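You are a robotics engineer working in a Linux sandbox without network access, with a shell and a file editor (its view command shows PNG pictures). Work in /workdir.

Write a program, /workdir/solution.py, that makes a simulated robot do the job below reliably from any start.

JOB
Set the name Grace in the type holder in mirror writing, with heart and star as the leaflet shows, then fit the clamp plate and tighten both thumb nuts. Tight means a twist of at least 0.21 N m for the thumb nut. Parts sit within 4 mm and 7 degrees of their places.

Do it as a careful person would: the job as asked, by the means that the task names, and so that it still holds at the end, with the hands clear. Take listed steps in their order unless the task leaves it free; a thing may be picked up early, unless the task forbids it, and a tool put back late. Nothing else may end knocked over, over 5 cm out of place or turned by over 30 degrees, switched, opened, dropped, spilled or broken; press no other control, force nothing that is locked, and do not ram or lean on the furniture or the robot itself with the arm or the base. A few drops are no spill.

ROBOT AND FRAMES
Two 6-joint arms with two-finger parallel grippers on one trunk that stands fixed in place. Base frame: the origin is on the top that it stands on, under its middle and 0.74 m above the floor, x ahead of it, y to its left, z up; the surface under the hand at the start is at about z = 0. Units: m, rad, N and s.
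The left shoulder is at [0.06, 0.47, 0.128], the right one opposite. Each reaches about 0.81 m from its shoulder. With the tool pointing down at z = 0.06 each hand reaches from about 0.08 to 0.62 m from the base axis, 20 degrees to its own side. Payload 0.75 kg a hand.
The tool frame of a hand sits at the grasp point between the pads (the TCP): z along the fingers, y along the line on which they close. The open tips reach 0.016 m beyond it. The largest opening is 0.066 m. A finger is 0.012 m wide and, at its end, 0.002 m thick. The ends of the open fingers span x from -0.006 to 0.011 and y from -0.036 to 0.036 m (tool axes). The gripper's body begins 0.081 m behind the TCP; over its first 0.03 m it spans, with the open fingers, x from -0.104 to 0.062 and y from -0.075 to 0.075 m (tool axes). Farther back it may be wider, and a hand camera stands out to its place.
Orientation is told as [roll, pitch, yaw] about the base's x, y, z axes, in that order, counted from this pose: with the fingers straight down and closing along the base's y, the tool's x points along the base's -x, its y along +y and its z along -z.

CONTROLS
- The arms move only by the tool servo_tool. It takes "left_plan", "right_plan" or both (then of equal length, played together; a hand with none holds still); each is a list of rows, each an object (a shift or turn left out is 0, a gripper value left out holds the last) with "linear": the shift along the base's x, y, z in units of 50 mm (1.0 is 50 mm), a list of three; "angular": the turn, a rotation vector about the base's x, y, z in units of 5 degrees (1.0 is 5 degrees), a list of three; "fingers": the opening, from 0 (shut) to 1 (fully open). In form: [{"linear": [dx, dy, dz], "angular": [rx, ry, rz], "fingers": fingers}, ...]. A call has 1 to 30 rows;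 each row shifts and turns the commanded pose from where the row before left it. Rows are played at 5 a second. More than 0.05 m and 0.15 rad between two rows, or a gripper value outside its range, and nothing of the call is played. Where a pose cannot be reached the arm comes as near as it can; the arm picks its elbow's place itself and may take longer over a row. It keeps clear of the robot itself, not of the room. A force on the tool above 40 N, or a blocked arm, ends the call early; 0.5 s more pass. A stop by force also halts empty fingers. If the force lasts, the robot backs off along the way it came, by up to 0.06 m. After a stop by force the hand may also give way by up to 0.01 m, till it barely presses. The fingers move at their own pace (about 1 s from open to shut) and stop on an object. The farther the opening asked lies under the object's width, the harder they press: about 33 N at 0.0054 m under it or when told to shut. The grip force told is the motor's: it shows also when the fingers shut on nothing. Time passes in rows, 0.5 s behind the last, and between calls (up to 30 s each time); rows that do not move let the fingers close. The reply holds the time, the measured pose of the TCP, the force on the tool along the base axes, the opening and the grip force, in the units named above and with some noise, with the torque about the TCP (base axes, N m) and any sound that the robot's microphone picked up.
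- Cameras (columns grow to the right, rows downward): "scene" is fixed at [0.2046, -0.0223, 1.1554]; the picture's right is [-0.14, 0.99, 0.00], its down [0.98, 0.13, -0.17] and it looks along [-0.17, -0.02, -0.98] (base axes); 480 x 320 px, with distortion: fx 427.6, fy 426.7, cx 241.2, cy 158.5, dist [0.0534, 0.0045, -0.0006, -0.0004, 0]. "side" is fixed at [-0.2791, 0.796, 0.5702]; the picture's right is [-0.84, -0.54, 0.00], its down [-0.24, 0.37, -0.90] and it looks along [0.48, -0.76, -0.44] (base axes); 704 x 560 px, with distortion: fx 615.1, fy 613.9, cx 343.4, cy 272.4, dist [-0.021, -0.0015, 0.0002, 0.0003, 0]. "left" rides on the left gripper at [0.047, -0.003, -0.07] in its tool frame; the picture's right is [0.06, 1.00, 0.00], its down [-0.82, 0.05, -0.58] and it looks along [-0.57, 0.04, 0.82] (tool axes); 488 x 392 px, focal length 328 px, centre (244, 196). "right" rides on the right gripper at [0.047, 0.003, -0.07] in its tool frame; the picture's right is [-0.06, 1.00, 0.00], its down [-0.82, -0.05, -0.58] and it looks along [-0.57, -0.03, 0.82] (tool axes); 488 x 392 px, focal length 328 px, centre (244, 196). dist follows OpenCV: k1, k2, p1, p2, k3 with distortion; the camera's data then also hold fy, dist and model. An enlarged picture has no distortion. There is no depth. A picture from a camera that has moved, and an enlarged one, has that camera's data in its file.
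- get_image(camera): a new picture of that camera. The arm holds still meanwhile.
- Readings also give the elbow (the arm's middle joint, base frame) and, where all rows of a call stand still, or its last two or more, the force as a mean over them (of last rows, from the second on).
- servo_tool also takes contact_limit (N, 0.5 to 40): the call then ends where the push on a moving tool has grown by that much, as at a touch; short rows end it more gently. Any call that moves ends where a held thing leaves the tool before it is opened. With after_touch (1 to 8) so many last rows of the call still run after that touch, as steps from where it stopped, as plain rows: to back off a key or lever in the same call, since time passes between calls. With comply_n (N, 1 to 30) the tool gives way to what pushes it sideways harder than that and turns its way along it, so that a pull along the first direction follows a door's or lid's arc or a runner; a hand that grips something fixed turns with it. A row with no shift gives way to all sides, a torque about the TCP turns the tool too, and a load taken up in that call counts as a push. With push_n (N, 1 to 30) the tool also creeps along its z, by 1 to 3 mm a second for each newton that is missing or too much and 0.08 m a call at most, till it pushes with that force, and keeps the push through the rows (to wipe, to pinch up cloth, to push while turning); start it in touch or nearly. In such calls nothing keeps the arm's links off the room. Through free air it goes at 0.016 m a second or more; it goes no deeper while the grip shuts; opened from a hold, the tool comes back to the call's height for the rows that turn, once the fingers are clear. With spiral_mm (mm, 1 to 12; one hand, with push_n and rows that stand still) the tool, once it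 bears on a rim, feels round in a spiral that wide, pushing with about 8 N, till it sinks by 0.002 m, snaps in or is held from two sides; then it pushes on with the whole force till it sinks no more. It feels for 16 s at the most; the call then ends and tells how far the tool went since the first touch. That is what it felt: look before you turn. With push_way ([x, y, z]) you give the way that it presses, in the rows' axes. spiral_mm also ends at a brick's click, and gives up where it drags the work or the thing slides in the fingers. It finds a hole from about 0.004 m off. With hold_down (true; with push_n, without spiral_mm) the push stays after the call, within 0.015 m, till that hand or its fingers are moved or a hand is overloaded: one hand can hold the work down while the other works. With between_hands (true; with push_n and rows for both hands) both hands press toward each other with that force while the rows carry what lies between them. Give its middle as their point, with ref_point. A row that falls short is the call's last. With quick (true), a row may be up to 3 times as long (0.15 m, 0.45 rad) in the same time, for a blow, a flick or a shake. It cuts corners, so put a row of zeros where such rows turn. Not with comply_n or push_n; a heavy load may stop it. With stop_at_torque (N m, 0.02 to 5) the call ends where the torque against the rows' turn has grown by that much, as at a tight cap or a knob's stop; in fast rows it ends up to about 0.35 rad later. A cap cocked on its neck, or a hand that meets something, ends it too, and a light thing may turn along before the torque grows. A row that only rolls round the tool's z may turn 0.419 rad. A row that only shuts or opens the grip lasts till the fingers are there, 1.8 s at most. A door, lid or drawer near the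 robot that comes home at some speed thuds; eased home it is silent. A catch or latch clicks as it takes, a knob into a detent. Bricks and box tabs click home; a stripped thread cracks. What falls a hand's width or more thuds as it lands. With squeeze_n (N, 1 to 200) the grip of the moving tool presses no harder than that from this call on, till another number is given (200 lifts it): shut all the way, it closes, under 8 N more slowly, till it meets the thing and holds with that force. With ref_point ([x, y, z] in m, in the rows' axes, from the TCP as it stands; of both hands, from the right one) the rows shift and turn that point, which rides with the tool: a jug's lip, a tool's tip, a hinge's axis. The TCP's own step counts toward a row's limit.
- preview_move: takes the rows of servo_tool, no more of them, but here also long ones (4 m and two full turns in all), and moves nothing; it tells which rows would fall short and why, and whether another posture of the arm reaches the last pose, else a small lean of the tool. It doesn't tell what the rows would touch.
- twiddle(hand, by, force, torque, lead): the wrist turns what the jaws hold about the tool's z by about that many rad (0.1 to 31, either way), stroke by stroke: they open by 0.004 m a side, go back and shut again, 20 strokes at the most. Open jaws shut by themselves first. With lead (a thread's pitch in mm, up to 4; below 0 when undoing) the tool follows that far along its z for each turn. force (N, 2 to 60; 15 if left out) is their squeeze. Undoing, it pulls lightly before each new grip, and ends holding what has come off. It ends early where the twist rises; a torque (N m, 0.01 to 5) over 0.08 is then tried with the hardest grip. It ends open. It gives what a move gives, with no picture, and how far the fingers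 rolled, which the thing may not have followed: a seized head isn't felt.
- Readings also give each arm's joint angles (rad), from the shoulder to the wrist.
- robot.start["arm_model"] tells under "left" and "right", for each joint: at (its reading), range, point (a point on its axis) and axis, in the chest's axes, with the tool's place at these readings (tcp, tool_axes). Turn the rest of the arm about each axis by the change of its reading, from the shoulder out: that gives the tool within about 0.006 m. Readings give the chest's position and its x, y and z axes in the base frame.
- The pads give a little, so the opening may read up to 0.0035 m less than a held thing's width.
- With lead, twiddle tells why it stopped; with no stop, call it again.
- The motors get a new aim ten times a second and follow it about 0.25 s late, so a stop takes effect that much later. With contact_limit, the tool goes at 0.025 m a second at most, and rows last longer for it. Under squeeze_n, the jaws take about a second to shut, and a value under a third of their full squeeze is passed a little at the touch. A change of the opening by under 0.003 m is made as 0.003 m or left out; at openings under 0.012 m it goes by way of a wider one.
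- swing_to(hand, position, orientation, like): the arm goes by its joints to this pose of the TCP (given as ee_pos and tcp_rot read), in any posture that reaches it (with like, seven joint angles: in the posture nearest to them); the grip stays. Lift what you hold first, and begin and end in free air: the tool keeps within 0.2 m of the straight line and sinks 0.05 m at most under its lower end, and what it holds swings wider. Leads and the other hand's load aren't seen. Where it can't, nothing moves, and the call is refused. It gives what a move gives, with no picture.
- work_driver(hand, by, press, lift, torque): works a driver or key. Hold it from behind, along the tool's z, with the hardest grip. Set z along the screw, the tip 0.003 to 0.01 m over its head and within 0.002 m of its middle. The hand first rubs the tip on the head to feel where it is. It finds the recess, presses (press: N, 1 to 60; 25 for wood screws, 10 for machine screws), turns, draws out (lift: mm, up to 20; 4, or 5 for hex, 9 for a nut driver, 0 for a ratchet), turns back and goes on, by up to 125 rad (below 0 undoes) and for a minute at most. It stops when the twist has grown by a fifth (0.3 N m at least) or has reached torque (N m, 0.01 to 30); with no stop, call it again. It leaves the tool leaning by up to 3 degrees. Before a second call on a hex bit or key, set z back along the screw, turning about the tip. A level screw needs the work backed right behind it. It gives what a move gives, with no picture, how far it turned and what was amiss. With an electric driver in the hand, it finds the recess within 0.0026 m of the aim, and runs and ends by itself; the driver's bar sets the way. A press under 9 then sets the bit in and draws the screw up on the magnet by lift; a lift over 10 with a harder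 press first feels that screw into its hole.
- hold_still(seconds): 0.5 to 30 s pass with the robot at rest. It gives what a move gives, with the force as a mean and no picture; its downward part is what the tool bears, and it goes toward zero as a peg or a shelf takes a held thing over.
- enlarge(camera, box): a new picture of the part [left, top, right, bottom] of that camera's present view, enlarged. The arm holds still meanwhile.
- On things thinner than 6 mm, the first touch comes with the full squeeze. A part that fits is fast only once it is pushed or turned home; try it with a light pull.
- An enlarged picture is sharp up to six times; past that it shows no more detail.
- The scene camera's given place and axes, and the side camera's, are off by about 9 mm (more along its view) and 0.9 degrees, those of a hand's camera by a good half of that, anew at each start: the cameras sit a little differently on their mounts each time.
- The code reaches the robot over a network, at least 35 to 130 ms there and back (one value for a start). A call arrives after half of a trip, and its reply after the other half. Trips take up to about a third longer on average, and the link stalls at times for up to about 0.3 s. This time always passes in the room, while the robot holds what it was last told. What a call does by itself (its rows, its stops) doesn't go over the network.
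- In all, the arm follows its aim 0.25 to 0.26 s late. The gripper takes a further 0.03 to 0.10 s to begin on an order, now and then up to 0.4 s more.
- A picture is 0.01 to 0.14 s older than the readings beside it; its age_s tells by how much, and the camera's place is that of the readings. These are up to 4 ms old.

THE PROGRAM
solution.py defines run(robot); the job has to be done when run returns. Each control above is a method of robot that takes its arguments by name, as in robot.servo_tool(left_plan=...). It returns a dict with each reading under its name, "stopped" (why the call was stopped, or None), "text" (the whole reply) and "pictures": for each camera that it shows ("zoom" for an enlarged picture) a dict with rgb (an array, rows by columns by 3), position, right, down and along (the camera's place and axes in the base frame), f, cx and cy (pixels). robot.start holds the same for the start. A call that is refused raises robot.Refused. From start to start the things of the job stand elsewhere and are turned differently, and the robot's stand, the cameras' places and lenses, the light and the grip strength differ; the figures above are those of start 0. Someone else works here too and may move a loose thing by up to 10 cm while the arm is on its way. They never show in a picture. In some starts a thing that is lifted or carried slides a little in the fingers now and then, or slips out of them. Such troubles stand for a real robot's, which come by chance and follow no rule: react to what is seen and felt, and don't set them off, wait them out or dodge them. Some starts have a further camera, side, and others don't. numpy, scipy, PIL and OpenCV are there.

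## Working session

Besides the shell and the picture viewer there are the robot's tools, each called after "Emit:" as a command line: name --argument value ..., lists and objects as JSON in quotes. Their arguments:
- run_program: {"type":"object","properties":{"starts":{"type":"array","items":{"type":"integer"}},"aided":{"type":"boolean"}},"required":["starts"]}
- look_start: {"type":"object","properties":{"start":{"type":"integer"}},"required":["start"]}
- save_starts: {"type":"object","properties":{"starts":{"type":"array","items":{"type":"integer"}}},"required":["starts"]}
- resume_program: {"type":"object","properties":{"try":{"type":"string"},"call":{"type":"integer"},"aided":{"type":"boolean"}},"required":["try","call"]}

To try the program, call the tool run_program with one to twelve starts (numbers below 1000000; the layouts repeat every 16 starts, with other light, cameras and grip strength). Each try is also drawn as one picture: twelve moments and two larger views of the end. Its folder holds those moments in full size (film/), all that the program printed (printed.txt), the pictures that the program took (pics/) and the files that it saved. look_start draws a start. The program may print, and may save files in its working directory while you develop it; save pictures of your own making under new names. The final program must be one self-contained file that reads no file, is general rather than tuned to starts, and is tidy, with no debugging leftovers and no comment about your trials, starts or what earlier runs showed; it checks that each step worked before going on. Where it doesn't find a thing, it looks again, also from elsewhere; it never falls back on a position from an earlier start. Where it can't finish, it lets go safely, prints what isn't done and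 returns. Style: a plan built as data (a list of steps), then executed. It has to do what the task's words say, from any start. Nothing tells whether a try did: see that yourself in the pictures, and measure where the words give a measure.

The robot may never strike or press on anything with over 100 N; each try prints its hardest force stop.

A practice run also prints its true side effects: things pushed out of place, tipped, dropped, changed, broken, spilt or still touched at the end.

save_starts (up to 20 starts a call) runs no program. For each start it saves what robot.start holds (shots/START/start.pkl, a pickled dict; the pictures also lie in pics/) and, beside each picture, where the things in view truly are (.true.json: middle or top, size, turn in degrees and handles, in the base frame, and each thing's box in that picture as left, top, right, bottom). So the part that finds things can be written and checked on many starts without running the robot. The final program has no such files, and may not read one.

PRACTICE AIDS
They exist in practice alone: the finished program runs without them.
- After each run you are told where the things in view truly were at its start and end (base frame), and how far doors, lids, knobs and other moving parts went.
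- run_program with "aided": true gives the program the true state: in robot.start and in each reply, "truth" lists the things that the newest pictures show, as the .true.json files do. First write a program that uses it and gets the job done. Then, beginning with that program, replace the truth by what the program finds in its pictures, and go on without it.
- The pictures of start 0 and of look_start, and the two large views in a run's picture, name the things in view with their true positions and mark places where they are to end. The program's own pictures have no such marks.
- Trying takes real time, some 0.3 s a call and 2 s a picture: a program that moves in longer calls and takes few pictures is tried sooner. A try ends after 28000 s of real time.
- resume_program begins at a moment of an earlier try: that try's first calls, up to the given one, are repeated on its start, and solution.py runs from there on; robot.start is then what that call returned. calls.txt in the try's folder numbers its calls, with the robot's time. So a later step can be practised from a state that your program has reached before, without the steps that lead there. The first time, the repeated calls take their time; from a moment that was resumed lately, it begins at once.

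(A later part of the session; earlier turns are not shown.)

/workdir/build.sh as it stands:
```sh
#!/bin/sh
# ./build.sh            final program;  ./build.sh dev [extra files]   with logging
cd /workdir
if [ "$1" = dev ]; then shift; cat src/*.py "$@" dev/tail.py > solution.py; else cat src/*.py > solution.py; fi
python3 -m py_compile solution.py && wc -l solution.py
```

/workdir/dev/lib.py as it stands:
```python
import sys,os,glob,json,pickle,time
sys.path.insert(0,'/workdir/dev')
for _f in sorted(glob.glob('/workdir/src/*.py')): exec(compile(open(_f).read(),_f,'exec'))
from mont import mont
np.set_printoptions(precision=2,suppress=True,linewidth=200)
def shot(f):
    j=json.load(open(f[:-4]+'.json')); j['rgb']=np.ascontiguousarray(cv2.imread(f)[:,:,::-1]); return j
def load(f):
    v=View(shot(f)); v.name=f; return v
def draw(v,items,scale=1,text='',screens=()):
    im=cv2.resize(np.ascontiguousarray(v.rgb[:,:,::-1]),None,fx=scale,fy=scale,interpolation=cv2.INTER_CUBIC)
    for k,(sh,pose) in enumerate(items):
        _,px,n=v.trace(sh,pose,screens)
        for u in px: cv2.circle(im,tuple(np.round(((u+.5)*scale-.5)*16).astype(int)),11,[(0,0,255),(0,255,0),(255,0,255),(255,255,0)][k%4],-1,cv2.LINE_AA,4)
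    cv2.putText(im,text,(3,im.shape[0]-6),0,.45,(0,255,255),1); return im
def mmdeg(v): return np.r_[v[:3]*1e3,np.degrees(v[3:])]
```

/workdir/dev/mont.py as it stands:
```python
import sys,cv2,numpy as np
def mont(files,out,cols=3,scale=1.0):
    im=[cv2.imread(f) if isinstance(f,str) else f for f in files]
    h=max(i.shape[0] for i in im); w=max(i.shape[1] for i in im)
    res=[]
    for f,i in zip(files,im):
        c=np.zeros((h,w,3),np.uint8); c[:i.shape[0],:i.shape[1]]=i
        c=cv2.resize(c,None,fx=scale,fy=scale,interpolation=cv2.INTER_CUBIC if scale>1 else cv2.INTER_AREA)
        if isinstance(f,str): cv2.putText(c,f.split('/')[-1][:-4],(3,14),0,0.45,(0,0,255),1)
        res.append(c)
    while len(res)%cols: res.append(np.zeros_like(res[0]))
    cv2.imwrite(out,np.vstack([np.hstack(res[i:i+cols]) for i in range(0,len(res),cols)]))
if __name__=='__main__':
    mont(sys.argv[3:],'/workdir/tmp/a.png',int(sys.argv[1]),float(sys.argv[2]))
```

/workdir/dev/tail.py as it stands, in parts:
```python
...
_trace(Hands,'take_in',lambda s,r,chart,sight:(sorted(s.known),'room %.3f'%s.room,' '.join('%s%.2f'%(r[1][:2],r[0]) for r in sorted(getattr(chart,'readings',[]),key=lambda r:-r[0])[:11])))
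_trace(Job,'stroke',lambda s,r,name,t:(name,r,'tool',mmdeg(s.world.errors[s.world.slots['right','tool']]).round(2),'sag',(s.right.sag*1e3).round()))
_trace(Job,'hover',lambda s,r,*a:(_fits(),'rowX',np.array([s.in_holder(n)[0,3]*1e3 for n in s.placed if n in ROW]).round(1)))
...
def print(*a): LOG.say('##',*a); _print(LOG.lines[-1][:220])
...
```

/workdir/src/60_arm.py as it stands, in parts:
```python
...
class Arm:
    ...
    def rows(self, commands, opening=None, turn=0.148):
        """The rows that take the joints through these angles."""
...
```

```bash
cd /workdir; ls runs | tail -8; cat runs/028*/trace.txt | cut -c1-200 | head -150; cat dev/pick.py; cat dev/resume.py
```

```text
022_start21
022_start25
023_start19
024_start2
025_start2
026_start48
027_start57
028_start57
0 t381 STEP set the type heart
0 t381   pick right heart False [  0.   0.   0.   0. 180.   0.] 0.0319
6 t390   go l heart [ 1.  -0.  44.8] miss [ 0.  -2.2 -3.1 -0.1  0.4  0. ] F [0.2, 0.0, -0.7] he0.78
8 t392   go l heart [ 1.  -0.  44.8] miss [ 0.2 -1.7 -3.2  0.2  0.2 -0.1] F [1.1, -0.5, -1.1] he0.80
10 t394   go l heart [ 1.  -0.  28.3] miss [-0.2 -1.  -0.9  0.   0.  -0.1] F [-0.5, 1.7, -1.4] he0.70
13 t396   pick left heart True [ -0.8  -0.  -27.4   0.   -0.3   0. ] 0.0201
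21 t410   put_down left
26 t416   go r heart [-1.  -0.  44.8] miss [-0.5 -0.1  2.4  0.2  0.4  0.3] F [0.4, 0.8, 0.2] he0.83
28 t418   go r heart [-1.  -0.  28.3] miss [ 0.9 -0.6  0.8 -0.  -0.1 -0.3] F [0.7, -0.2, -0.3] he0.83
31 t420   pick right heart True [ -0.1  -0.  -29.   -0.1  -0.1 179.9] 0.0201
33 t425   hover he0.72 he0.74 HO0.87 R0.98 G0.00 rowX [-51.9 -34.5 -18.5  -0.7  17.2  35.1]
35 t426   go r holder [60.5  0.  21. ] miss [ 0.8 -0.5 -0.3  0.1  0.5  0.4] F [2.1, 1.2, -0.4] he0.84 HO0.93 R0.91 G0.96
37 t428   go r holder [58.5  0.   7. ] miss [ 1.4 -2.4 -0.8  0.   0.2 -0. ] F [0.5, 0.0, -1.3] he0.73 he0.74 HO0.79 R0.79 G0.91
39 t430   go r holder [58.5  0.   7. ] miss [ 1.1 -1.7 -0.6 -0.2  0.1 -0.1] F [-0.6, -0.9, -1.5] he0.77 he0.77 HO0.75 R0.80 G0.91
41 t431   go r holder [54.5  0.   2. ] miss [ 3.  -0.4 -0.9 -0.  -2.3 -0.2] F [-1.0, -1.1, -2.8] he0.76 he0.76 HO0.77 R0.85 G0.92
43 t433   go r holder [54.5  0.   2. ] miss [-0.1  1.8  2.2  0.4  0.7  0.3] F [-0.7, -1.2, -2.2] he0.68 he0.67 HO0.83 R0.95 G0.93
45 t434   go r holder [54.5  0.   2. ] miss [ 3.5 -0.8  0.9  0.6 -3.4 -0.3] F [0.5, 0.7, -0.8] he0.59 he0.76 HO0.67 R0.80 G0.90
47 t435   go r holder [54.5  0.   2. ] miss [ 4.  -0.3  1.7 -0.9 -2.4 -0. ] F [-0.1, -1.4, -0.8] he0.57 he0.73 HO0.82 R0.89 G0.93
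49 t437   go r holder [54.5  0.   2. ] miss [ 1.7 -0.3 -2.6 -0.7  2.   0.2] F [0.4, -5.7, 1.1] he0.55 he0.74 HO0.76 R0.80 G0.88
51 t438   go r holder [54.5  0.   2. ] miss [ 1.9 -0.5 -2.7 -0.3 -0.8  0. ] F [-0.6, -3.9, -2.9] he0.74 he0.75 HO0.81 R0.81 G0.92
53 t440   go r holder [54.5  0.   2. ] miss [ 3.5 -0.5  0.4 -0.3 -1.8  0.1] F [-1.7, -3.8, -3.5] he0.67 he0.75 HO0.79 R0.84 G0.93
53 t440 ## set the type heart: the right hand does not come to rest over holder
58 t446   hover he0.50 he0.65 HO0.81 R0.94 G0.00 rowX [-51.9 -34.5 -18.5  -0.7  17.2  35.1]
60 t447   go r holder [60.5  0.  21. ] miss [ 0.8  0.4 -1.8 -0.3 -0.3  0.3] F [-0.2, -1.2, -2.2] he0.74 he0.74 HO0.87 R0.94 G0.60
62 t449   go r holder [58.5  0.   7. ] miss [ 0.3  0.3  0.7  0.1 -0.1 -0.1] F [1.7, 0.2, -0.4] he0.67 he0.72 HO0.73 R0.90 G0.61
64 t450   go r holder [54.5  0.   2. ] miss [ 3.  -0.9 -0.5 -0.5 -2.6 -0. ] F [-1.3, -2.7, -2.1] he0.59 he0.74 HO0.82 R0.91 G0.92
66 t452   go r holder [54.5  0.   2. ] miss [ 2.5 -0.7 -1.2 -0.2 -0.1  0.1] F [-0.3, -2.3, -1.3] he0.77 he0.79 HO0.91 R0.86 G0.93
68 t453   go r holder [54.5  0.   2. ] miss [ 2.4 -0.8 -1.7 -0.2  0.2  0.1] F [-1.9, -4.7, -3.2] he0.74 he0.73 HO0.80 R0.89 G0.94
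70 t454   go r holder [54.5  0.   2. ] miss [ 2.3 -0.9 -1.7 -0.2 -0.4  0. ] F [-4.0, -5.1, -3.0] he0.76 he0.76 HO0.84 R0.89 G0.95
72 t456   go r holder [54.5  0.   2. ] miss [ 2.5 -0.8 -1.5 -0.3 -0.9  0.2] F [-1.9, -4.4, -1.5] he0.76 he0.77 HO0.84 R0.89 G0.95
74 t457   go r holder [54.5  0.   2. ] miss [ 2.4 -0.7 -1.5 -0.3 -0.8  0.1] F [-1.4, -3.8, -2.3] he0.75 he0.77 HO0.89 R0.88 G0.94
76 t459   go r holder [54.5  0.   2. ] miss [ 2.6 -0.8 -1.4 -0.3 -0.7  0.1] F [-1.3, -6.3, -1.6] he0.76 he0.78 HO0.87 R0.89 G0.94
76 t459 ## set the type heart: the right hand does not come to rest over holder
81 t465   hover he0.49 he0.68 HO0.80 R0.50 G0.00 rowX [-51.9 -34.5 -18.5  -0.7  17.2  35. ]
83 t466   go r holder [60.4  0.  21. ] miss [-1.  -0.8 -3.2  0.9  2.5  0.2] F [-0.5, -0.3, -1.0] he0.64 he0.81 HO0.79 R0.47 G0.32
85 t468   go r holder [60.4  0.  21. ] miss [ 0.8 -0.4 -0.7  0.2 -0.1 -0.1] F [-1.0, -0.7, -1.7] he0.85 HO0.84 R0.52 G0.38
87 t469   go r holder [58.4  0.   7. ] miss [-0.9 -0.7 -0.3  0.1 -0.1 -0.3] F [1.3, 1.8, -0.7] he0.79 he0.77 HO0.81 R0.51 G0.42
89 t471   go r holder [54.4  0.   2. ] miss [ 2.5 -0.4  2.8 -0.6 -4.2  0. ] F [0.0, -0.3, -0.4] he0.75 he0.83 HO0.80 R0.54 G0.96
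91 t472   go r holder [54.4  0.   2. ] miss [ 3.8  1.3  2.9  0.1 -2.2 -0.1] F [-0.3, -0.3, 3.1] he0.63 he0.68 HO0.79 R0.88 G0.94
93 t473   go r holder [54.4  0.   2. ] miss [ 5.2  1.1  4.3 -0.1 -1.4 -0.1] F [-3.3, -5.6, 5.4] he0.58 he0.66 HO0.79 R0.93 G0.93
95 t475   go r holder [54.4  0.   2. ] miss [ 5.2  1.1  3.2  0.6 -5.1  0.3] F [-1.9, -8.9, 16.7] he0.46 he0.66 HO0.91 R0.92 G0.93
97 t476   go r holder [54.4  0.   2. ] miss [ 6.1  1.3  3.4  0.6 -4.6  0.2] F [-3.2, -11.7, 12.9] he0.47 he0.67 HO0.95 R0.88 G0.83
99 t478   go r holder [54.4  0.   2. ] miss [ 6.8  1.3  3.5  0.5 -4.3  0.1] F [-9.3, -23.7, 21.1] he0.45 he0.62 HO0.89 R0.89 G0.82
100 t479   ! servo_tool stopped in row 2 (right hand): the force on the tool passed its limit at 58 N (the readings are from after the stop); the commanded pose is now the measured one []
100 t479 ## set the type heart: the right arm was stopped: stopped in row 2 (right hand): the force on the tool passed its limit at 58 N (the readings are from after the stop); the commanded pose is n
105 t485   hover he0.47 he0.65 HO0.75 R0.00 G0.50 rowX [-51.9 -34.5 -18.5  -0.7  17.2  35.1]
107 t486   go r holder [60.5  0.  21. ] miss [-1.9 -0.3 -3.4  0.4  2.   0.4] F [1.1, -0.6, -1.3] he0.56 he0.75 HO0.86 R0.84 G0.00
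109 t488   go r holder [60.5  0.  21. ] miss [ 1.7 -0.8 -0.5 -0.  -0.2  0.4] F [-1.2, -1.8, -1.7] he0.77 he0.80 HO0.82 R0.88 G0.00
111 t489   go r holder [58.5  0.   7. ] miss [-2.6  3.6  9.7  1.   1.2 -0.3] F [-1.6, -3.8, 14.5] he0.68 he0.66 HO0.73 R0.86 G0.00
113 t491   go r holder [58.5  0.   7. ] miss [-2.9  4.   9.5  0.9  1.8 -0.9] F [-3.4, -3.9, 29.3] he0.68 he0.70 HO0.73 R0.85 G0.15
114 t492   ! servo_tool stopped in row 3 (right hand): the force on the tool passed its limit at 42 N (the readings are from after the stop); the commanded pose is now the measured one []
114 t492 ## set the type heart: the right arm was stopped: stopped in row 3 (right hand): the force on the tool passed its limit at 42 N (the readings are from after the stop); the commanded pose is n
119 t498   hover he0.77 he0.81 HO0.80 R0.86 G0.00 rowX [-51.9 -34.5 -18.5  -0.7  17.2  35.1]
121 t499   go r holder [60.5  0.  21. ] miss [-0.2 -0.6 -1.  -0.1  0.4  0.3] F [1.2, 1.5, -1.0] he0.86 HO0.82 R0.90 G0.00
123 t501   go r holder [58.5  0.   7. ] miss [ 2.   0.8 -0.5  0.1 -0.1  0.6] F [2.1, 0.7, -0.7] he0.85 HO0.88 R0.93 G0.31
125 t503   go r holder [54.5  0.   2. ] miss [ 1.1 -1.3 -0.4 -0.3  0.2 -0.6] F [0.7, 0.4, -1.9] he0.78 he0.80 HO0.93 R0.87 G0.56
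127 t504   go r holder [54.5  0.   2. ] miss [ 1.4 -0.9 -0.7 -0.2 -0.3  0.1] F [0.8, 0.7, -2.0] he0.76 he0.76 HO0.91 R0.89 G0.56
129 t505   go r holder [54.5  0.   2. ] miss [ 0.3  0.8 -0.3  0.4 -0.2  0.5] F [0.2, 0.1, -2.1] he0.78 he0.77 HO0.84 R0.93 G0.61
131 t507   go r holder [54.5  0.  -5. ] miss [-1.7 -0.4 -0.  -0.1  3.  -0.4] F [-0.7, -0.4, -1.4] he0.55 he0.76 HO0.91 R0.84 G0.56
133 t509   go r holder [54.5  0.  -9. ] miss [-3.2 -0.3  1.7  0.6  2.9 -0.3] F [-0.3, 2.5, -3.9] he0.59 he0.68 HO0.89 R0.83 G0.87
135 t510   go r holder [50.8  1.5 -8. ] miss [ 1.9 -1.2  0.3  0.4 -2.7 -0. ] F [-1.0, -0.8, -0.7] he0.75 he0.81 HO0.88 R0.85 G0.93
139 t513   check heart [ 0.2  0.6 -0.   1.9  1.9 -1.3] he0.67
139 t513 STEP fit the clamp plate
141 t518   hover st0.91 E0.85 C0.83 A0.82 R0.84 G0.81 he0.89 HO0.90 rowX [-53.4 -35.9 -20.   -2.1  15.8  33.7  53.4]
143 t520   hover st0.95 E0.85 C0.83 A0.81 R0.84 G0.83 he0.85 HO0.88 rowX [-53.5 -35.9 -20.   -2.2  15.8  33.6  53.6]
148 t529   go r plate [ 2.   2.  27.8] miss [-0.7  2.7 -3.6 -0.3  0.2 -0.6] F [0.1, -0.1, 0.0] PL0.97
150 t530   go r plate [ 2.   2.  27.8] miss [-1.5 -0.1 -2.7  0.1  0.2 -0.6] F [-2.8, -0.5, -0.5] PL0.96
152 t532   go r plate [ 2.   2.  18.3] miss [-0.9 -1.4  1.   0.1 -0.  -0.2] F [3.9, 1.1, 5.5] PL0.93
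154 t533   go r plate [ 2.   2.  18.3] miss [-1.  -1.1  1.1 -0.3 -0.1 -0.2] F [3.4, -0.2, 4.2] PL0.95
157 t536   pick right plate True [ -1.1   0.1 -19.4   0.5   0.1   0.3] 0.0437
159 t540   hover PL0.84 st0.77 E0.83 C0.82 A0.82 R0.83 rowX [-53.5 -35.9 -20.   -2.2  15.8  33.7  53.7]
161 t541   go r holder [ 0.  0. 22.] miss [-1.9  0.6  3.4  0.1  0.5  0.2] F [2.4, 2.6, -2.8] PL0.95 st0.82 E0.82 C0.84 A0.76 R0.83
163 t543   go r holder [ 0.  0. 22.] miss [ 1.9 -1.   0.2  0.1 -0.1 -0.3] F [-0.6, -0.3, -4.0] PL0.84 st0.81 E0.86 C0.81 A0.85 R0.82
165 t544   go r holder [ 0.  0. 18.] miss [ 1.1 -0.3  1.6  0.  -0.1  0.3] F [0.9, -1.3, -3.4] PL0.86 st0.82 E0.87 C0.83 A0.81 R0.85
167 t545   go r holder [ 0.  0. 18.] miss [ 1.  -0.6 -0.5  0.2 -0.4 -0.2] F [0.9, 1.0, -2.6] PL0.87 st0.76 E0.86 C0.85 A0.84 R0.84
169 t547   go r holder [ 0.  0. 18.] miss [ 0.2  0.1 -0.6  0.1 -0.1 -0.2] F [2.5, 3.7, -3.3] PL0.86 st0.71 E0.85 C0.86 A0.83 R0.87
171 t548   go r holder [ 0.   0.  12.5] miss [ 1.2 -0.4  0.4 -0.3  0.1  0. ] F [0.4, -0.3, -3.1] PL0.83 st0.72 E0.85 C0.83 A0.78 R0.74
173 t550   go r holder [0.  1.5 7. ] miss [ 1.5 -1.  -0.2 -0.4  0.   0.1] F [0.1, 0.1, -3.8] PL0.80 PL0.82 st0.68 E0.90 C0.91 A0.88 R0.90
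175 t552   go r holder [0. 1. 1.] miss [ 1.6 -1.5  1.   0.7 -0.2 -0. ] F [0.5, 0.0, -1.4] PL0.64 PL0.63 st0.79 E0.97 C0.91 A0.94 R0.90
179 t555   check plate [ 0.5 -0.5  1.6  0.2 -0.4 -0.1] PL0.95
179 t555 STEP screw on the far nut
197 t555   pick right far nut False [  0.   0.   0.   0. 180.   0.] 0.0547
198 t560   pick left far nut False [  0.   0.   0.   0. 180.   0.] 0.0403
216 t560   pick right far nut False [  0.   0.   0.   0. 180.   0.] 0.0547
216 t560   pick left far nut False [  0.   0.   0.   0. 180.   0.] 0.0403
225 t568   go r far nut [ 0.7 -4.2 38.4] miss [ 2.7  5.9 22.2  0.6 -0.1  1.2] F [0.4, 0.4, 1.7] NU0.97
227 t569   go r far nut [ 0.7 -4.2 38.4] miss [ 2.6  6.1 21.8  0.7 -0.1  1.3] F [0.3, -0.4, 3.1] NU0.99
229 t570   go r far nut [ 0.7 -4.2 38.4] miss [ 2.6  6.2 21.7  0.8 -0.1  1.4] F [0.5, 0.9, 1.8] NU0.96
231 t570   go r far nut [ 0.7 -4.2 38.4] miss [ 2.6  6.3 21.6  0.9 -0.1  1.4] F [-0.9, 0.5, 2.0] NU0.97
233 t571   go r far nut [ 0.7 -4.2 38.4] miss [ 2.5  6.4 21.5  1.  -0.   1.4] F [-0.1, 0.5, 1.1] NU0.93
235 t572   go r far nut [ 0.7 -4.2 38.4] miss [ 2.5  6.5 21.4  1.  -0.   1.5] F [0.1, 0.1, 2.5] NU0.97
237 t573   go r far nut [ 0.7 -4.2 38.4] miss [ 2.4  6.6 21.4  1.1  0.   1.5] F [-0.4, 0.2, 2.4] NU0.95
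237 t573 ## screw on the far nut: the right hand does not come to rest over far nut
259 t577   pick right far nut False [  0.   0.   0.   0. 180.   0.] 0.0437
260 t580   pick left far nut False [  0.   0.   0.   0. 180.   0.] 0.0403
278 t580   pick right far nut False [  0.   0.   0.   0. 180.   0.] 0.0437
278 t580   pick left far nut False [  0.   0.   0.   0. 180.   0.] 0.0403
332 t580   pick right far nut False [  0.   0.   0.   0. 180.   0.] 0.0437
332 t580 ## screw on the far nut: far nut is out of reach
356 t600   take_in ['A', 'B', 'C', 'E', 'G', 'K', 'R', 'far nut', 'heart', 'holder', 'near nut', 'plate', 'spot', 'star'] room 0.066 K0.95 B0.93 he0.62 st0.61 he0.57 A0.55 st0.54 A0.53 he0.52 st0.51 s
375 t611   pick right far nut False [  0.   0.   0.   0. 180.   0.] 0.0437
376 t618   pick left far nut False [  0.   0.   0.   0. 180.   0.] 0.0403
394 t618   pick right far nut False [  0.   0.   0.   0. 180.   0.] 0.0437
394 t618   pick left far nut False [  0.   0.   0.   0. 180.   0.] 0.0403
403 t627   go r far nut [ 0.7 -4.2 38.4] miss [-0.2  2.5 -2.   0.8  0.2  0.1] F [0.3, -0.7, -1.3] NU0.99
405 t628   go r far nut [ 0.7 -4.2 38.4] miss [-0.4 -0.2  0.9 -0.2 -0.1  0.3] F [-1.6, 0.6, -0.9] NU0.99
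407 t630   go r far nut [ 0.7 -4.2 20.4] miss [-0.3  1.8 -0.1  0.4  0.1  0. ] F [0.9, -0.1, -1.2] NU0.91
409 t631   go r far nut [ 0.7 -4.2 20.4] miss [-0.8  0.6 -0.1  0.1 -0.   0.1] F [0.7, 1.1, -0.5] NU0.94
412 t634   pick right far nut True [  4.3  -0.1 -20.2 -16.  -18.7  78.6] 0.027
420 t653   put_down right
425 t662   go r far nut [ 0.1 -0.5 37.8] miss [-0.1 -1.2  1.4 -0.2  0.2  0.2] F [0.5, 4.0, 0.3] NU0.93
427 t664   go r far nut [ 0.1 -0.5 19.8] miss [ 0.5 -0.  -0.5 -0.1  0.2  0.1] F [-0.4, -0.1, -0.4] NU0.93
430 t666   pick right far nut True [ -0.7  -0.  -19.3   0.    0.1  79.8] 0.027
432 t671   hover NU0.77 NU0.77 PL0.93 st0.78 E0.88 rowX [-53.5 -35.9 -19.9  -2.1  15.9  33.8  53.7]
434 t674   go r holder [-97.5   0.   24. ] miss [ 4.7  0.2 -1.  -0.2 -0.8 -0.4] F [-1.1, -1.4, -1.3] NU0.69 NU0.72 PL0.72 st0.85 E0.96
436 t675   go r holder [-97.5   0.   24. ] miss [-0.5 -0.7  1.   0.1 -0.1 -0.1] F [-1.2, -3.0, -1.5] NU0.72 NU0.72 PL0.76 st0.87 E0.96
438 t676   go r holder [-97.5   0.   18. ] miss [-1.2 -0.2 -0.8  0.  -0.1  0.2] F [2.5, 2.9, 0.2] NU0.69 NU0.70 PL0.88 st0.96 E0.95
440 t678   go r holder [-97.5   0.   18. ] miss [ 0.  -1.3  0.2  0.1  0.   0.1] F [-1.2, -2.3, -1.3] NU0.69 NU0.69 PL0.78 st0.83 E0.96
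442 t679   go r holder [-97.5   0.   18. ] miss [ 0.9 -0.9 -0.  -0.1 -0.1  0.2] F [-1.5, -2.2, -0.6] NU0.69 NU0.70 PL0.86 st0.77 E0.96
444 t680   go r holder [-97.5   0.   18. ] miss [ 0.2  0.6  0.   0.2 -0.2 -0.2] F [0.1, -1.4, -0.7] NU0.69 NU0.70 PL0.79 st0.85 E0.96
446 t682   go r holder [-97.5   0.   12.5] miss [-0.2  0.1  0.9  0.   0.  -0.1] F [-0.2, -1.2, -0.4] NU0.69 NU0.75 PL0.87 st0.84 E0.97
447 t683   roll 8 T 0.01 F [-1.3, -2.2, -0.4] pos [ 300.  -102.4   59. ] [-1.5  1.5] 0.027
448 t687   roll 107 T -0.02 F [0.0, -0.2, 0.9] pos [ 299.3 -101.3   63.2] [-2.8  0.9] 0.027
451 t690   roll -160 T -0.03 F [2.0, 4.7, 0.4] pos [ 299.9 -101.    55.2] [-2.2  1.9] 0.0388
# python3 dev/pick.py RUN scale cols call call ... : overlays of chosen calls (nearest picture at or after)
from lib import *
from show import loadrun,getshape
d=glob.glob('runs/'+sys.argv[1]+'*')[0]; L,N,P=loadrun(d); sc=float(sys.argv[2]); ims=[]
for c in map(int,sys.argv[4:]):
    i=min(k for k in P if k>=c); v=load(P[i]); ns=[n for n in N if n['call']==i]
    if ns: v.clear=cv2.imdecode(ns[0]['clear'],0)
    im=cv2.resize(np.ascontiguousarray(v.rgb[:,:,::-1]),None,fx=sc,fy=sc,interpolation=cv2.INTER_CUBIC)
    if os.environ.get('G'): im=(255*(im/255.)**float(os.environ['G'])).astype(np.uint8)
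    for k,n in enumerate(ns*(not os.environ.get('RAW'))):
        f=Fit(*n['fit']); _,px,_=v.trace(getshape(n['shape']),f.pose,[(getshape(s),p) for s,p in n['screens']])
        for u in px: cv2.circle(im,tuple(np.round(((u+.5)*sc-.5)*16).astype(int)),10,[(0,0,255),(0,255,0),(255,0,255),(255,255,0)][k%4],-1,cv2.LINE_AA,4)
    cv2.putText(im,'%d '%i+' '.join('%s %.2f'%(n['shape'][:5],n['fit'][1]) for n in ns[:5]),(3,im.shape[0]-6),0,.45,(0,255,255),1); ims.append(im)
mont(ims,'tmp/a.png',int(sys.argv[3]),1)
# python3 dev/resume.py RUN "step words" ["until words"] [extra files] : build a dev program that starts at that step
import sys,glob,pickle,base64,zlib,os
d=glob.glob('/workdir/runs/'+sys.argv[1]+'*')[0]; L,N=pickle.load(open(d+'/log.pkl','rb'))
n=[n for n in N if n['kind']=='state' and sys.argv[2] in n['step']][0]
s='\nSTATE=%r\nSTEP=%r\nBASE=%d\n'%(base64.b64encode(zlib.compress(n['state'])).decode(),n['step'],n['call'])
if len(sys.argv)>3 and sys.argv[3]: s+='UNTIL=%r\n'%sys.argv[3]
open('/workdir/tmp/state.py','w').write(s); os.system('/workdir/build.sh dev tmp/state.py '+' '.join(sys.argv[4:])); print('resume',os.path.basename(d),n['call'])
```

```bash
cd /workdir; sed -i "s/lambda s,r,name,t:(name/lambda s,r,name,*a:(name/" dev/tail.py; cat > dev/j1.py <<'E'
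import sys,glob,pickle,numpy as np
np.set_printoptions(precision=1,suppress=True,linewidth=200)
d=glob.glob('/workdir/runs/'+sys.argv[1]+'*')[0]; L,N=pickle.load(open(d+'/log.pkl','rb'))
for i in range(int(sys.argv[2]),int(sys.argv[3])+1):
    n,k,r=L[i]
    if n!='servo_tool': continue
    side='right' if 'right_plan' in k else 'left'; rows=k[side+'_plan']
    print(i,len(rows),'sum',np.sum([x['linear'] for x in rows],0)*50,np.sum([x['angular'] for x in rows],0)*5,'last',np.array(rows[-1]['linear'])*50,[o for o in k if 'plan' not in o],'pos',np.array(r[side+'_ee_pos'])*1e3,'q',np.array(r[side+'_joint angles'])*1e3,'F',r[side+'_ft_force'],r['stopped'] or '','OOR' if 'out of reach' in r['text'] else '')
E
python3 dev/j1.py 028 430 452; grep -n "heart" -A22 runs/026*/trace.txt | sed -n '/STEP set the type heart/,/STEP fit/p' | cut -c1-170; sed -n '/STEP set the type heart/,/STEP fit/p' runs/024*/trace.txt | cut -c1-170
```

```text
431 19 sum [137.5 -84.6  56.9] [ -1.2   2.2 -84. ] last [-0.  0.  0.] [] pos [ 300.3 -142.5   88.2] q [ 932.  244.    0. 1726.   14. 1176.  138.] F [0.9, 2.1, 1.4]  
433 10 sum [ -0.6  40.  -17.7] [0.6 0.6 0. ] last [ 0.6 -2.   6.8] [] pos [ 299.9 -107.    67.8] q [ 976.  361.    0. 1620.   28. 1168.  183.] F [-1.1, -1.4, -1.3]  
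435 3 sum [-0.3  4.4  1. ] [ 0.7 -0.2  0.5] last [ 0.4 -2.2  4.6] [] pos [ 299.4 -101.9   69.6] q [ 981.  361.    0. 1614.   31. 1159.  182.] F [-1.2, -3.0, -1.5]  
437 4 sum [ 0.4 -0.5 -6.7] [-0.   0.1 -0. ] last [0.6 2.3 9.8] [] pos [ 300.1 -101.3   61.6] q [ 979.  375.    0. 1621.   33. 1140.  176.] F [2.5, 2.9, 0.2]  
439 3 sum [-0.2 -0.8  0.4] [ 0.1  0.1 -0.2] last [-0.5  0.7 -6.8] [] pos [ 298.8 -102.5   62.9] q [ 979.  368.    0. 1630.   37. 1136.  176.] F [-1.2, -2.3, -1.3]  
441 3 sum [ 0.6 -0.2 -0.1] [-0.   0.2 -0.1] last [-0.6  0.5  6.8] [] pos [ 299.1 -103.2   63. ] q [ 976.  370.    0. 1627.   40. 1143.  171.] F [-1.5, -2.2, -0.6]  
443 3 sum [ 0.5  0.2 -0.1] [ 0.  -0.  -0.1] last [-1.1 -0.8  6.8] [] pos [ 300.7 -102.8   62.8] q [ 976.  372.    0. 1623.   35. 1141.  182.] F [0.1, -1.4, -0.7]  
445 4 sum [-0.1  0.1 -5.6] [0.  0.1 0. ] last [1.2 2.1 9.8] [] pos [ 299.9 -102.5   58.9] q [ 976.  375.    0. 1632.   40. 1127.  175.] F [-0.2, -1.2, -0.4]  
447 2 sum [ 0. -0. -0.] [-0.3  0.4 -8. ] last [ 0. -0. -0.] [] pos [ 300.  -102.4   59. ] q [ 976.  375.    0. 1632.   40. 1127.  305.] F [-1.3, -2.2, -0.4]  
448 14 sum [-0.1 -0.2 -0. ] [  -3.5    4.9 -106.8] last [-0. -0.  0.] ['stop_at_torque'] pos [ 299.3 -101.3   63.2] q [ 972.  386.    0. 1600.   54. 1171. 2164.] F [0.0, -0.2, 0.9]  
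449 1 sum [0. 0. 0.] [0. 0. 0.] last [0. 0. 0.] [] pos [ 299.1 -101.8   63.2] q [ 972.  386.    0. 1600.   52. 1173. 2173.] F [-3.1, -4.0, -0.5]  
451 8 sum [0.  0.3 0. ] [  5.3  -7.3 159.7] last [-0.  0.  0.] ['quick'] pos [ 299.9 -101.    55.2] q [ 972.  386.    0. 1630.   56. 1121. -613.] F [2.0, 4.7, 0.4]  
114:364 t414 STEP set the type heart
115:364 t414   pick right heart False [  0.   0.   0.   0. 180.   0.] 0.0321
116:370 t425   go l heart [ 1.  -0.  44.8] miss [ 1.5  2.  -3.2  0.3  0.4 -0.1] F [-0.3, -3.4, -0.5] he0.84
117:372 t426   go l heart [ 1.  -0.  44.8] miss [ 0.8  1.  -0.8  0.2  0.1 -0.1] F [0.1, -0.5, -0.7] he0.82
118:374 t428   go l heart [ 1.  -0.  28.3] miss [ 0.1  1.4 -0.7  0.2  0.1 -0. ] F [0.4, -1.2, -0.9] he0.74
119:376 t429   go l heart [ 1.  -0.  28.3] miss [ 0.3  0.2  0.6  0.1 -0.2  0. ] F [-0.4, -1.0, -0.7] he0.79
120:379 t432   pick left heart True [ -1.4   0.1 -28.9  -0.1   0.1  -0.3] 0.0201
121-388 t446   put_down left
122:393 t453   go r heart [-1.  -0.  44.8] miss [-0.4 -0.4 -6.2 -0.1 -1.  -0.2] F [1.3, 1.7, -0.2] he0.78
123:395 t454   go r heart [-1.  -0.  44.8] miss [-1.1 -1.  -0.4 -0.1  0.3  0.2] F [0.0, 0.8, -0.3] he0.79
124:397 t456   go r heart [-1.  -0.  28.3] miss [ 0.1 -0.6  0.1  0.  -0.1 -0. ] F [0.0, 0.6, -0.2] he0.70
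125:400 t459   pick right heart True [ -0.8   0.  -28.4  -0.6   0.2 180. ] 0.0201
126-404 t464   go r holder [55.2  0.  20. ] miss [ 0.4 -0.5  1.5  0.   0.4  0.1] F [-1.5, -3.2, -3.1] he0.70 he0.72 HO0.84 R0.82 G0.00
127-406 t465   go r holder [54.7  0.   6. ] miss [-0.6  0.3  0.7  0.2  0.5  0.1] F [0.8, 3.5, -1.0] he0.60 he0.61 HO0.85 R0.80 G0.74
128-408 t467   go r holder [52.2  0.   2. ] miss [ 0.7  0.3 -0.4 -0.1 -0.4 -0. ] F [-0.8, -1.9, -2.0] he0.64 he0.65 HO0.88 R0.81 G0.84
129-410 t468   go r holder [52.2  0.   2. ] miss [ 0.6  0.3  0.5 -0.1 -0.3 -0.1] F [1.0, -1.0, -0.5] he0.62 he0.61 HO0.86 R0.79 G0.86
130-412 t470   go r holder [52.2  0.  -5. ] miss [ 3.3 -0.   1.9 -0.3 -3.6  0.1] F [0.1, -1.4, -1.0] he0.59 he0.70 HO0.92 R0.80 G0.80
131-414 t472   go r holder [52.2  0.  -9. ] miss [ 1.5  0.4  2.5 -0.1  1.3  0. ] F [-0.1, -6.7, 6.0] he0.76 he0.80 HO0.86 R0.78 G0.80
132-416 t473   go r holder [49.7  1.5 -8. ] miss [ 4.4 -1.   1.1 -0.1 -0.8  0.2] F [-0.9, -11.4, 3.8] he0.74 he0.75 HO0.91 R0.81 G0.81
133:420 t476   check heart [ 1.6  0.9 -0.4  0.7 -0.5 -0.2] he0.74
134-420 t476 STEP fit the clamp plate
359 t385 STEP set the type heart
359 t385   pick right heart False [  0.   0.   0.   0. 180.   0.] 0.0322
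365 t394   go l heart [ 1.   0.  44.8] miss [-0.7 -0.9 -3.1  0.2  0.8 -0.2] F [ 0.7 -0.9 -0.1] he0.81
367 t396   go l heart [ 1.   0.  44.8] miss [-0.4  1.1  0.3  0.1 -0.2  0.1] F [-0.7 -0.5  0. ] he0.86
369 t398   go l heart [ 1.   0.  28.3] miss [-1.5  1.1  0.4  0.2 -0.1  0.1] F [-0.1 -0.2  0. ] he0.82
371 t399   go l heart [ 1.   0.  28.3] miss [-2.1  0.6 -0.7  0.   0.2  0.1] F [-0.5  0.9 -0.5] he0.81
373 t400   go l heart [ 1.   0.  28.3] miss [-0.6  0.5 -0.5 -0.  -0.2  0.1] F [-0.7  0.4 -1.1] he0.81
376 t403   pick left heart True [ -0.4  -0.  -27.7  -0.1   0.   -0.1] 0.0204
384 t415   put_down left
389 t421   go r heart [-1.   0.  44.8] miss [-1.6 -1.5  0.4  0.3  0.1  0.2] F [ 1.1  3.1 -0.3] he0.83
391 t423   go r heart [-1.   0.  28.3] miss [-0.5 -1.3  1.4  0.1  0.   0.2] F [-0.7 -0.3 -0.6] he0.84
393 t424   go r heart [-1.   0.  28.3] miss [-0.7 -0.3  1.   0.   0.2 -0. ] F [-1.2 -3.3  0.5] he0.84
396 t427   pick right heart True [  -1.6   -0.   -29.1   -0.2    0.2 -179.8] 0.0204
400 t432   go r holder [55.2  0.  20. ] miss [-1.1  1.3  3.7  0.3  0.2 -0.3] F [1.6 1.1 0.2] he0.81 HO0.87 R0.98 G0.00
402 t434   go r holder [54.7  0.   6. ] miss [-1.2 -0.5 -0.5  0.   1.6  0.2] F [2.1 1.4 0.2] he0.74 he0.86 HO0.77 R0.85 G0.79
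404 t435   go r holder [52.2  0.   2. ] miss [ 1.1 -1.9 -1.1 -0.3 -0.1 -0. ] F [-0.7 -2.6 -1.4] he0.75 he0.77 HO0.91 R0.88 G0.81
406 t437   go r holder [52.2  0.   2. ] miss [ 1.  -0.5 -0.4 -0.  -0.3  0.1] F [-0.4 -1.7 -1.8] he0.73 he0.73 HO0.89 R0.83 G0.84
408 t438   go r holder [52.2  0.   2. ] miss [-0.2  0.2 -0.2  0.1 -0.   0.3] F [-0.7 -1.8 -0.2] he0.69 he0.70 HO0.81 R0.91 G0.85
410 t440   go r holder [52.2  0.  -5. ] miss [ 2.8  0.1  1.9  0.6 -4.2 -0.1] F [ 0.  -3.8 -2.1] he0.63 he0.70 HO0.85 R0.90 G0.90
412 t442   go r holder [52.2  0.  -9. ] miss [ 1.3  0.3  3.3  0.2  0.3 -0. ] F [-2.2 -6.1  4.7] he0.77 he0.78 HO0.78 R0.92 G0.92
414 t444   go r holder [49.7  1.5 -8. ] miss [ 3.9 -1.2  2.  -0.1 -0.9 -0.2] F [-6.2 -9.7  1. ] he0.72 he0.71 HO0.85 R0.93 G0.96
418 t447   check heart [ 1.5  0.7  0.8  1.1 -0.8 -0.6] he0.79
418 t447 STEP fit the clamp plateTraceback (most recent call last):
  File "/workdir/dev/j1.py", line 5, in <module>
    n,k,r=L[i]
          ~^^^
IndexError: list index out of range
```

```bash
cd /workdir; RAW=1 python3 dev/pick.py 028 1.5 2 35 41 66 129; cat dev/show.py dev/lib.py dev/refit.py
```

```text
# python3 dev/show.py RUN [first last [scale cols]] : list fits; overlay pictures
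from lib import *
def getshape(n): return TYPES[n] if n in TYPES else globals()[n]
def loadrun(d):
    L,N=pickle.load(open(d+'/log.pkl','rb')); F=[f for f in sorted(glob.glob(d+'/pics/*.png'),key=lambda f:int(os.path.basename(f).split('_')[0])) if not os.path.basename(f).startswith('000')]
    I=[i for i,l in enumerate(L) if l[0] in('get_image','enlarge') and 'refused' not in l[2]]
    return L,[n for n in N if isinstance(n,dict) and n['kind']=='fit'],dict(zip(I,F[-len(I):]))
if __name__=='__main__':
    d=glob.glob('runs/'+sys.argv[1]+'*')[0]; L,N,P=loadrun(d); a,b=(int(sys.argv[2]),int(sys.argv[3])) if len(sys.argv)>3 else (0,9999)
    sc=float(sys.argv[4]) if len(sys.argv)>4 else 1; cols=int(sys.argv[5]) if len(sys.argv)>5 else 4; ims=[]
    for i in sorted(P):
        if not a<=i<=b: continue
        v=load(P[i]); ns=[n for n in N if n['call']==i]
        if ns: v.clear=cv2.imdecode(ns[0]['clear'],0)
        im=cv2.resize(np.ascontiguousarray(v.rgb[:,:,::-1]),None,fx=sc,fy=sc,interpolation=cv2.INTER_CUBIC)
        for k,n in enumerate(ns):
            f=Fit(*n['fit']); print(i,n['shape'],round(f.share,2),f.count,mmdeg(untwist(invert(n['guess'])@f.pose)),'sig',mmdeg(np.sqrt(np.diag(n['doubt']))).round(1),round(n['cpu'],1))
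            _,px,_=v.trace(getshape(n['shape']),f.pose,[(getshape(s),p) for s,p in n['screens']])
            for u in px: cv2.circle(im,tuple(np.round(((u+.5)*sc-.5)*16).astype(int)),10,[(0,0,255),(0,255,0),(255,0,255),(255,255,0)][k%4],-1,cv2.LINE_AA,4)
        cv2.putText(im,'%d '%i+' '.join('%s %.2f'%(n['shape'],n['fit'][1]) for n in ns[:5]),(3,im.shape[0]-6),0,.45,(0,255,255),1); ims.append(im)
    if ims: mont(ims[:16],'tmp/a.png',cols,1)
import sys,os,glob,json,pickle,time
sys.path.insert(0,'/workdir/dev')
for _f in sorted(glob.glob('/workdir/src/*.py')): exec(compile(open(_f).read(),_f,'exec'))
from mont import mont
np.set_printoptions(precision=2,suppress=True,linewidth=200)
def shot(f):
    j=json.load(open(f[:-4]+'.json')); j['rgb']=np.ascontiguousarray(cv2.imread(f)[:,:,::-1]); return j
def load(f):
    v=View(shot(f)); v.name=f; return v
def draw(v,items,scale=1,text='',screens=()):
    im=cv2.resize(np.ascontiguousarray(v.rgb[:,:,::-1]),None,fx=scale,fy=scale,interpolation=cv2.INTER_CUBIC)
    for k,(sh,pose) in enumerate(items):
        _,px,n=v.trace(sh,pose,screens)
        for u in px: cv2.circle(im,tuple(np.round(((u+.5)*scale-.5)*16).astype(int)),11,[(0,0,255),(0,255,0),(255,0,255),(255,255,0)][k%4],-1,cv2.LINE_AA,4)
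    cv2.putText(im,text,(3,im.shape[0]-6),0,.45,(0,255,255),1); return im
def mmdeg(v): return np.r_[v[:3]*1e3,np.degrees(v[3:])]
# python3 dev/refit.py RUN SHAPE : repeat the logged fits with the present models
from lib import *
from show import loadrun,getshape
L,N,P=loadrun(glob.glob('runs/'+sys.argv[1]+'*')[0])
for n in N:
    if n['shape']!=sys.argv[2]: continue
    v=load(P[n['call']]); v.clear=cv2.imdecode(n['clear'],0)
    f=locate(getshape(n['shape']),v,n['guess'],n['doubt'],[(getshape(s),p) for s,p in n['screens']]); print(n['call'],round(n['fit'][1],2),round(f.share,2),f.count,mmdeg(untwist(invert(n['fit'][0])@f.pose)))
```

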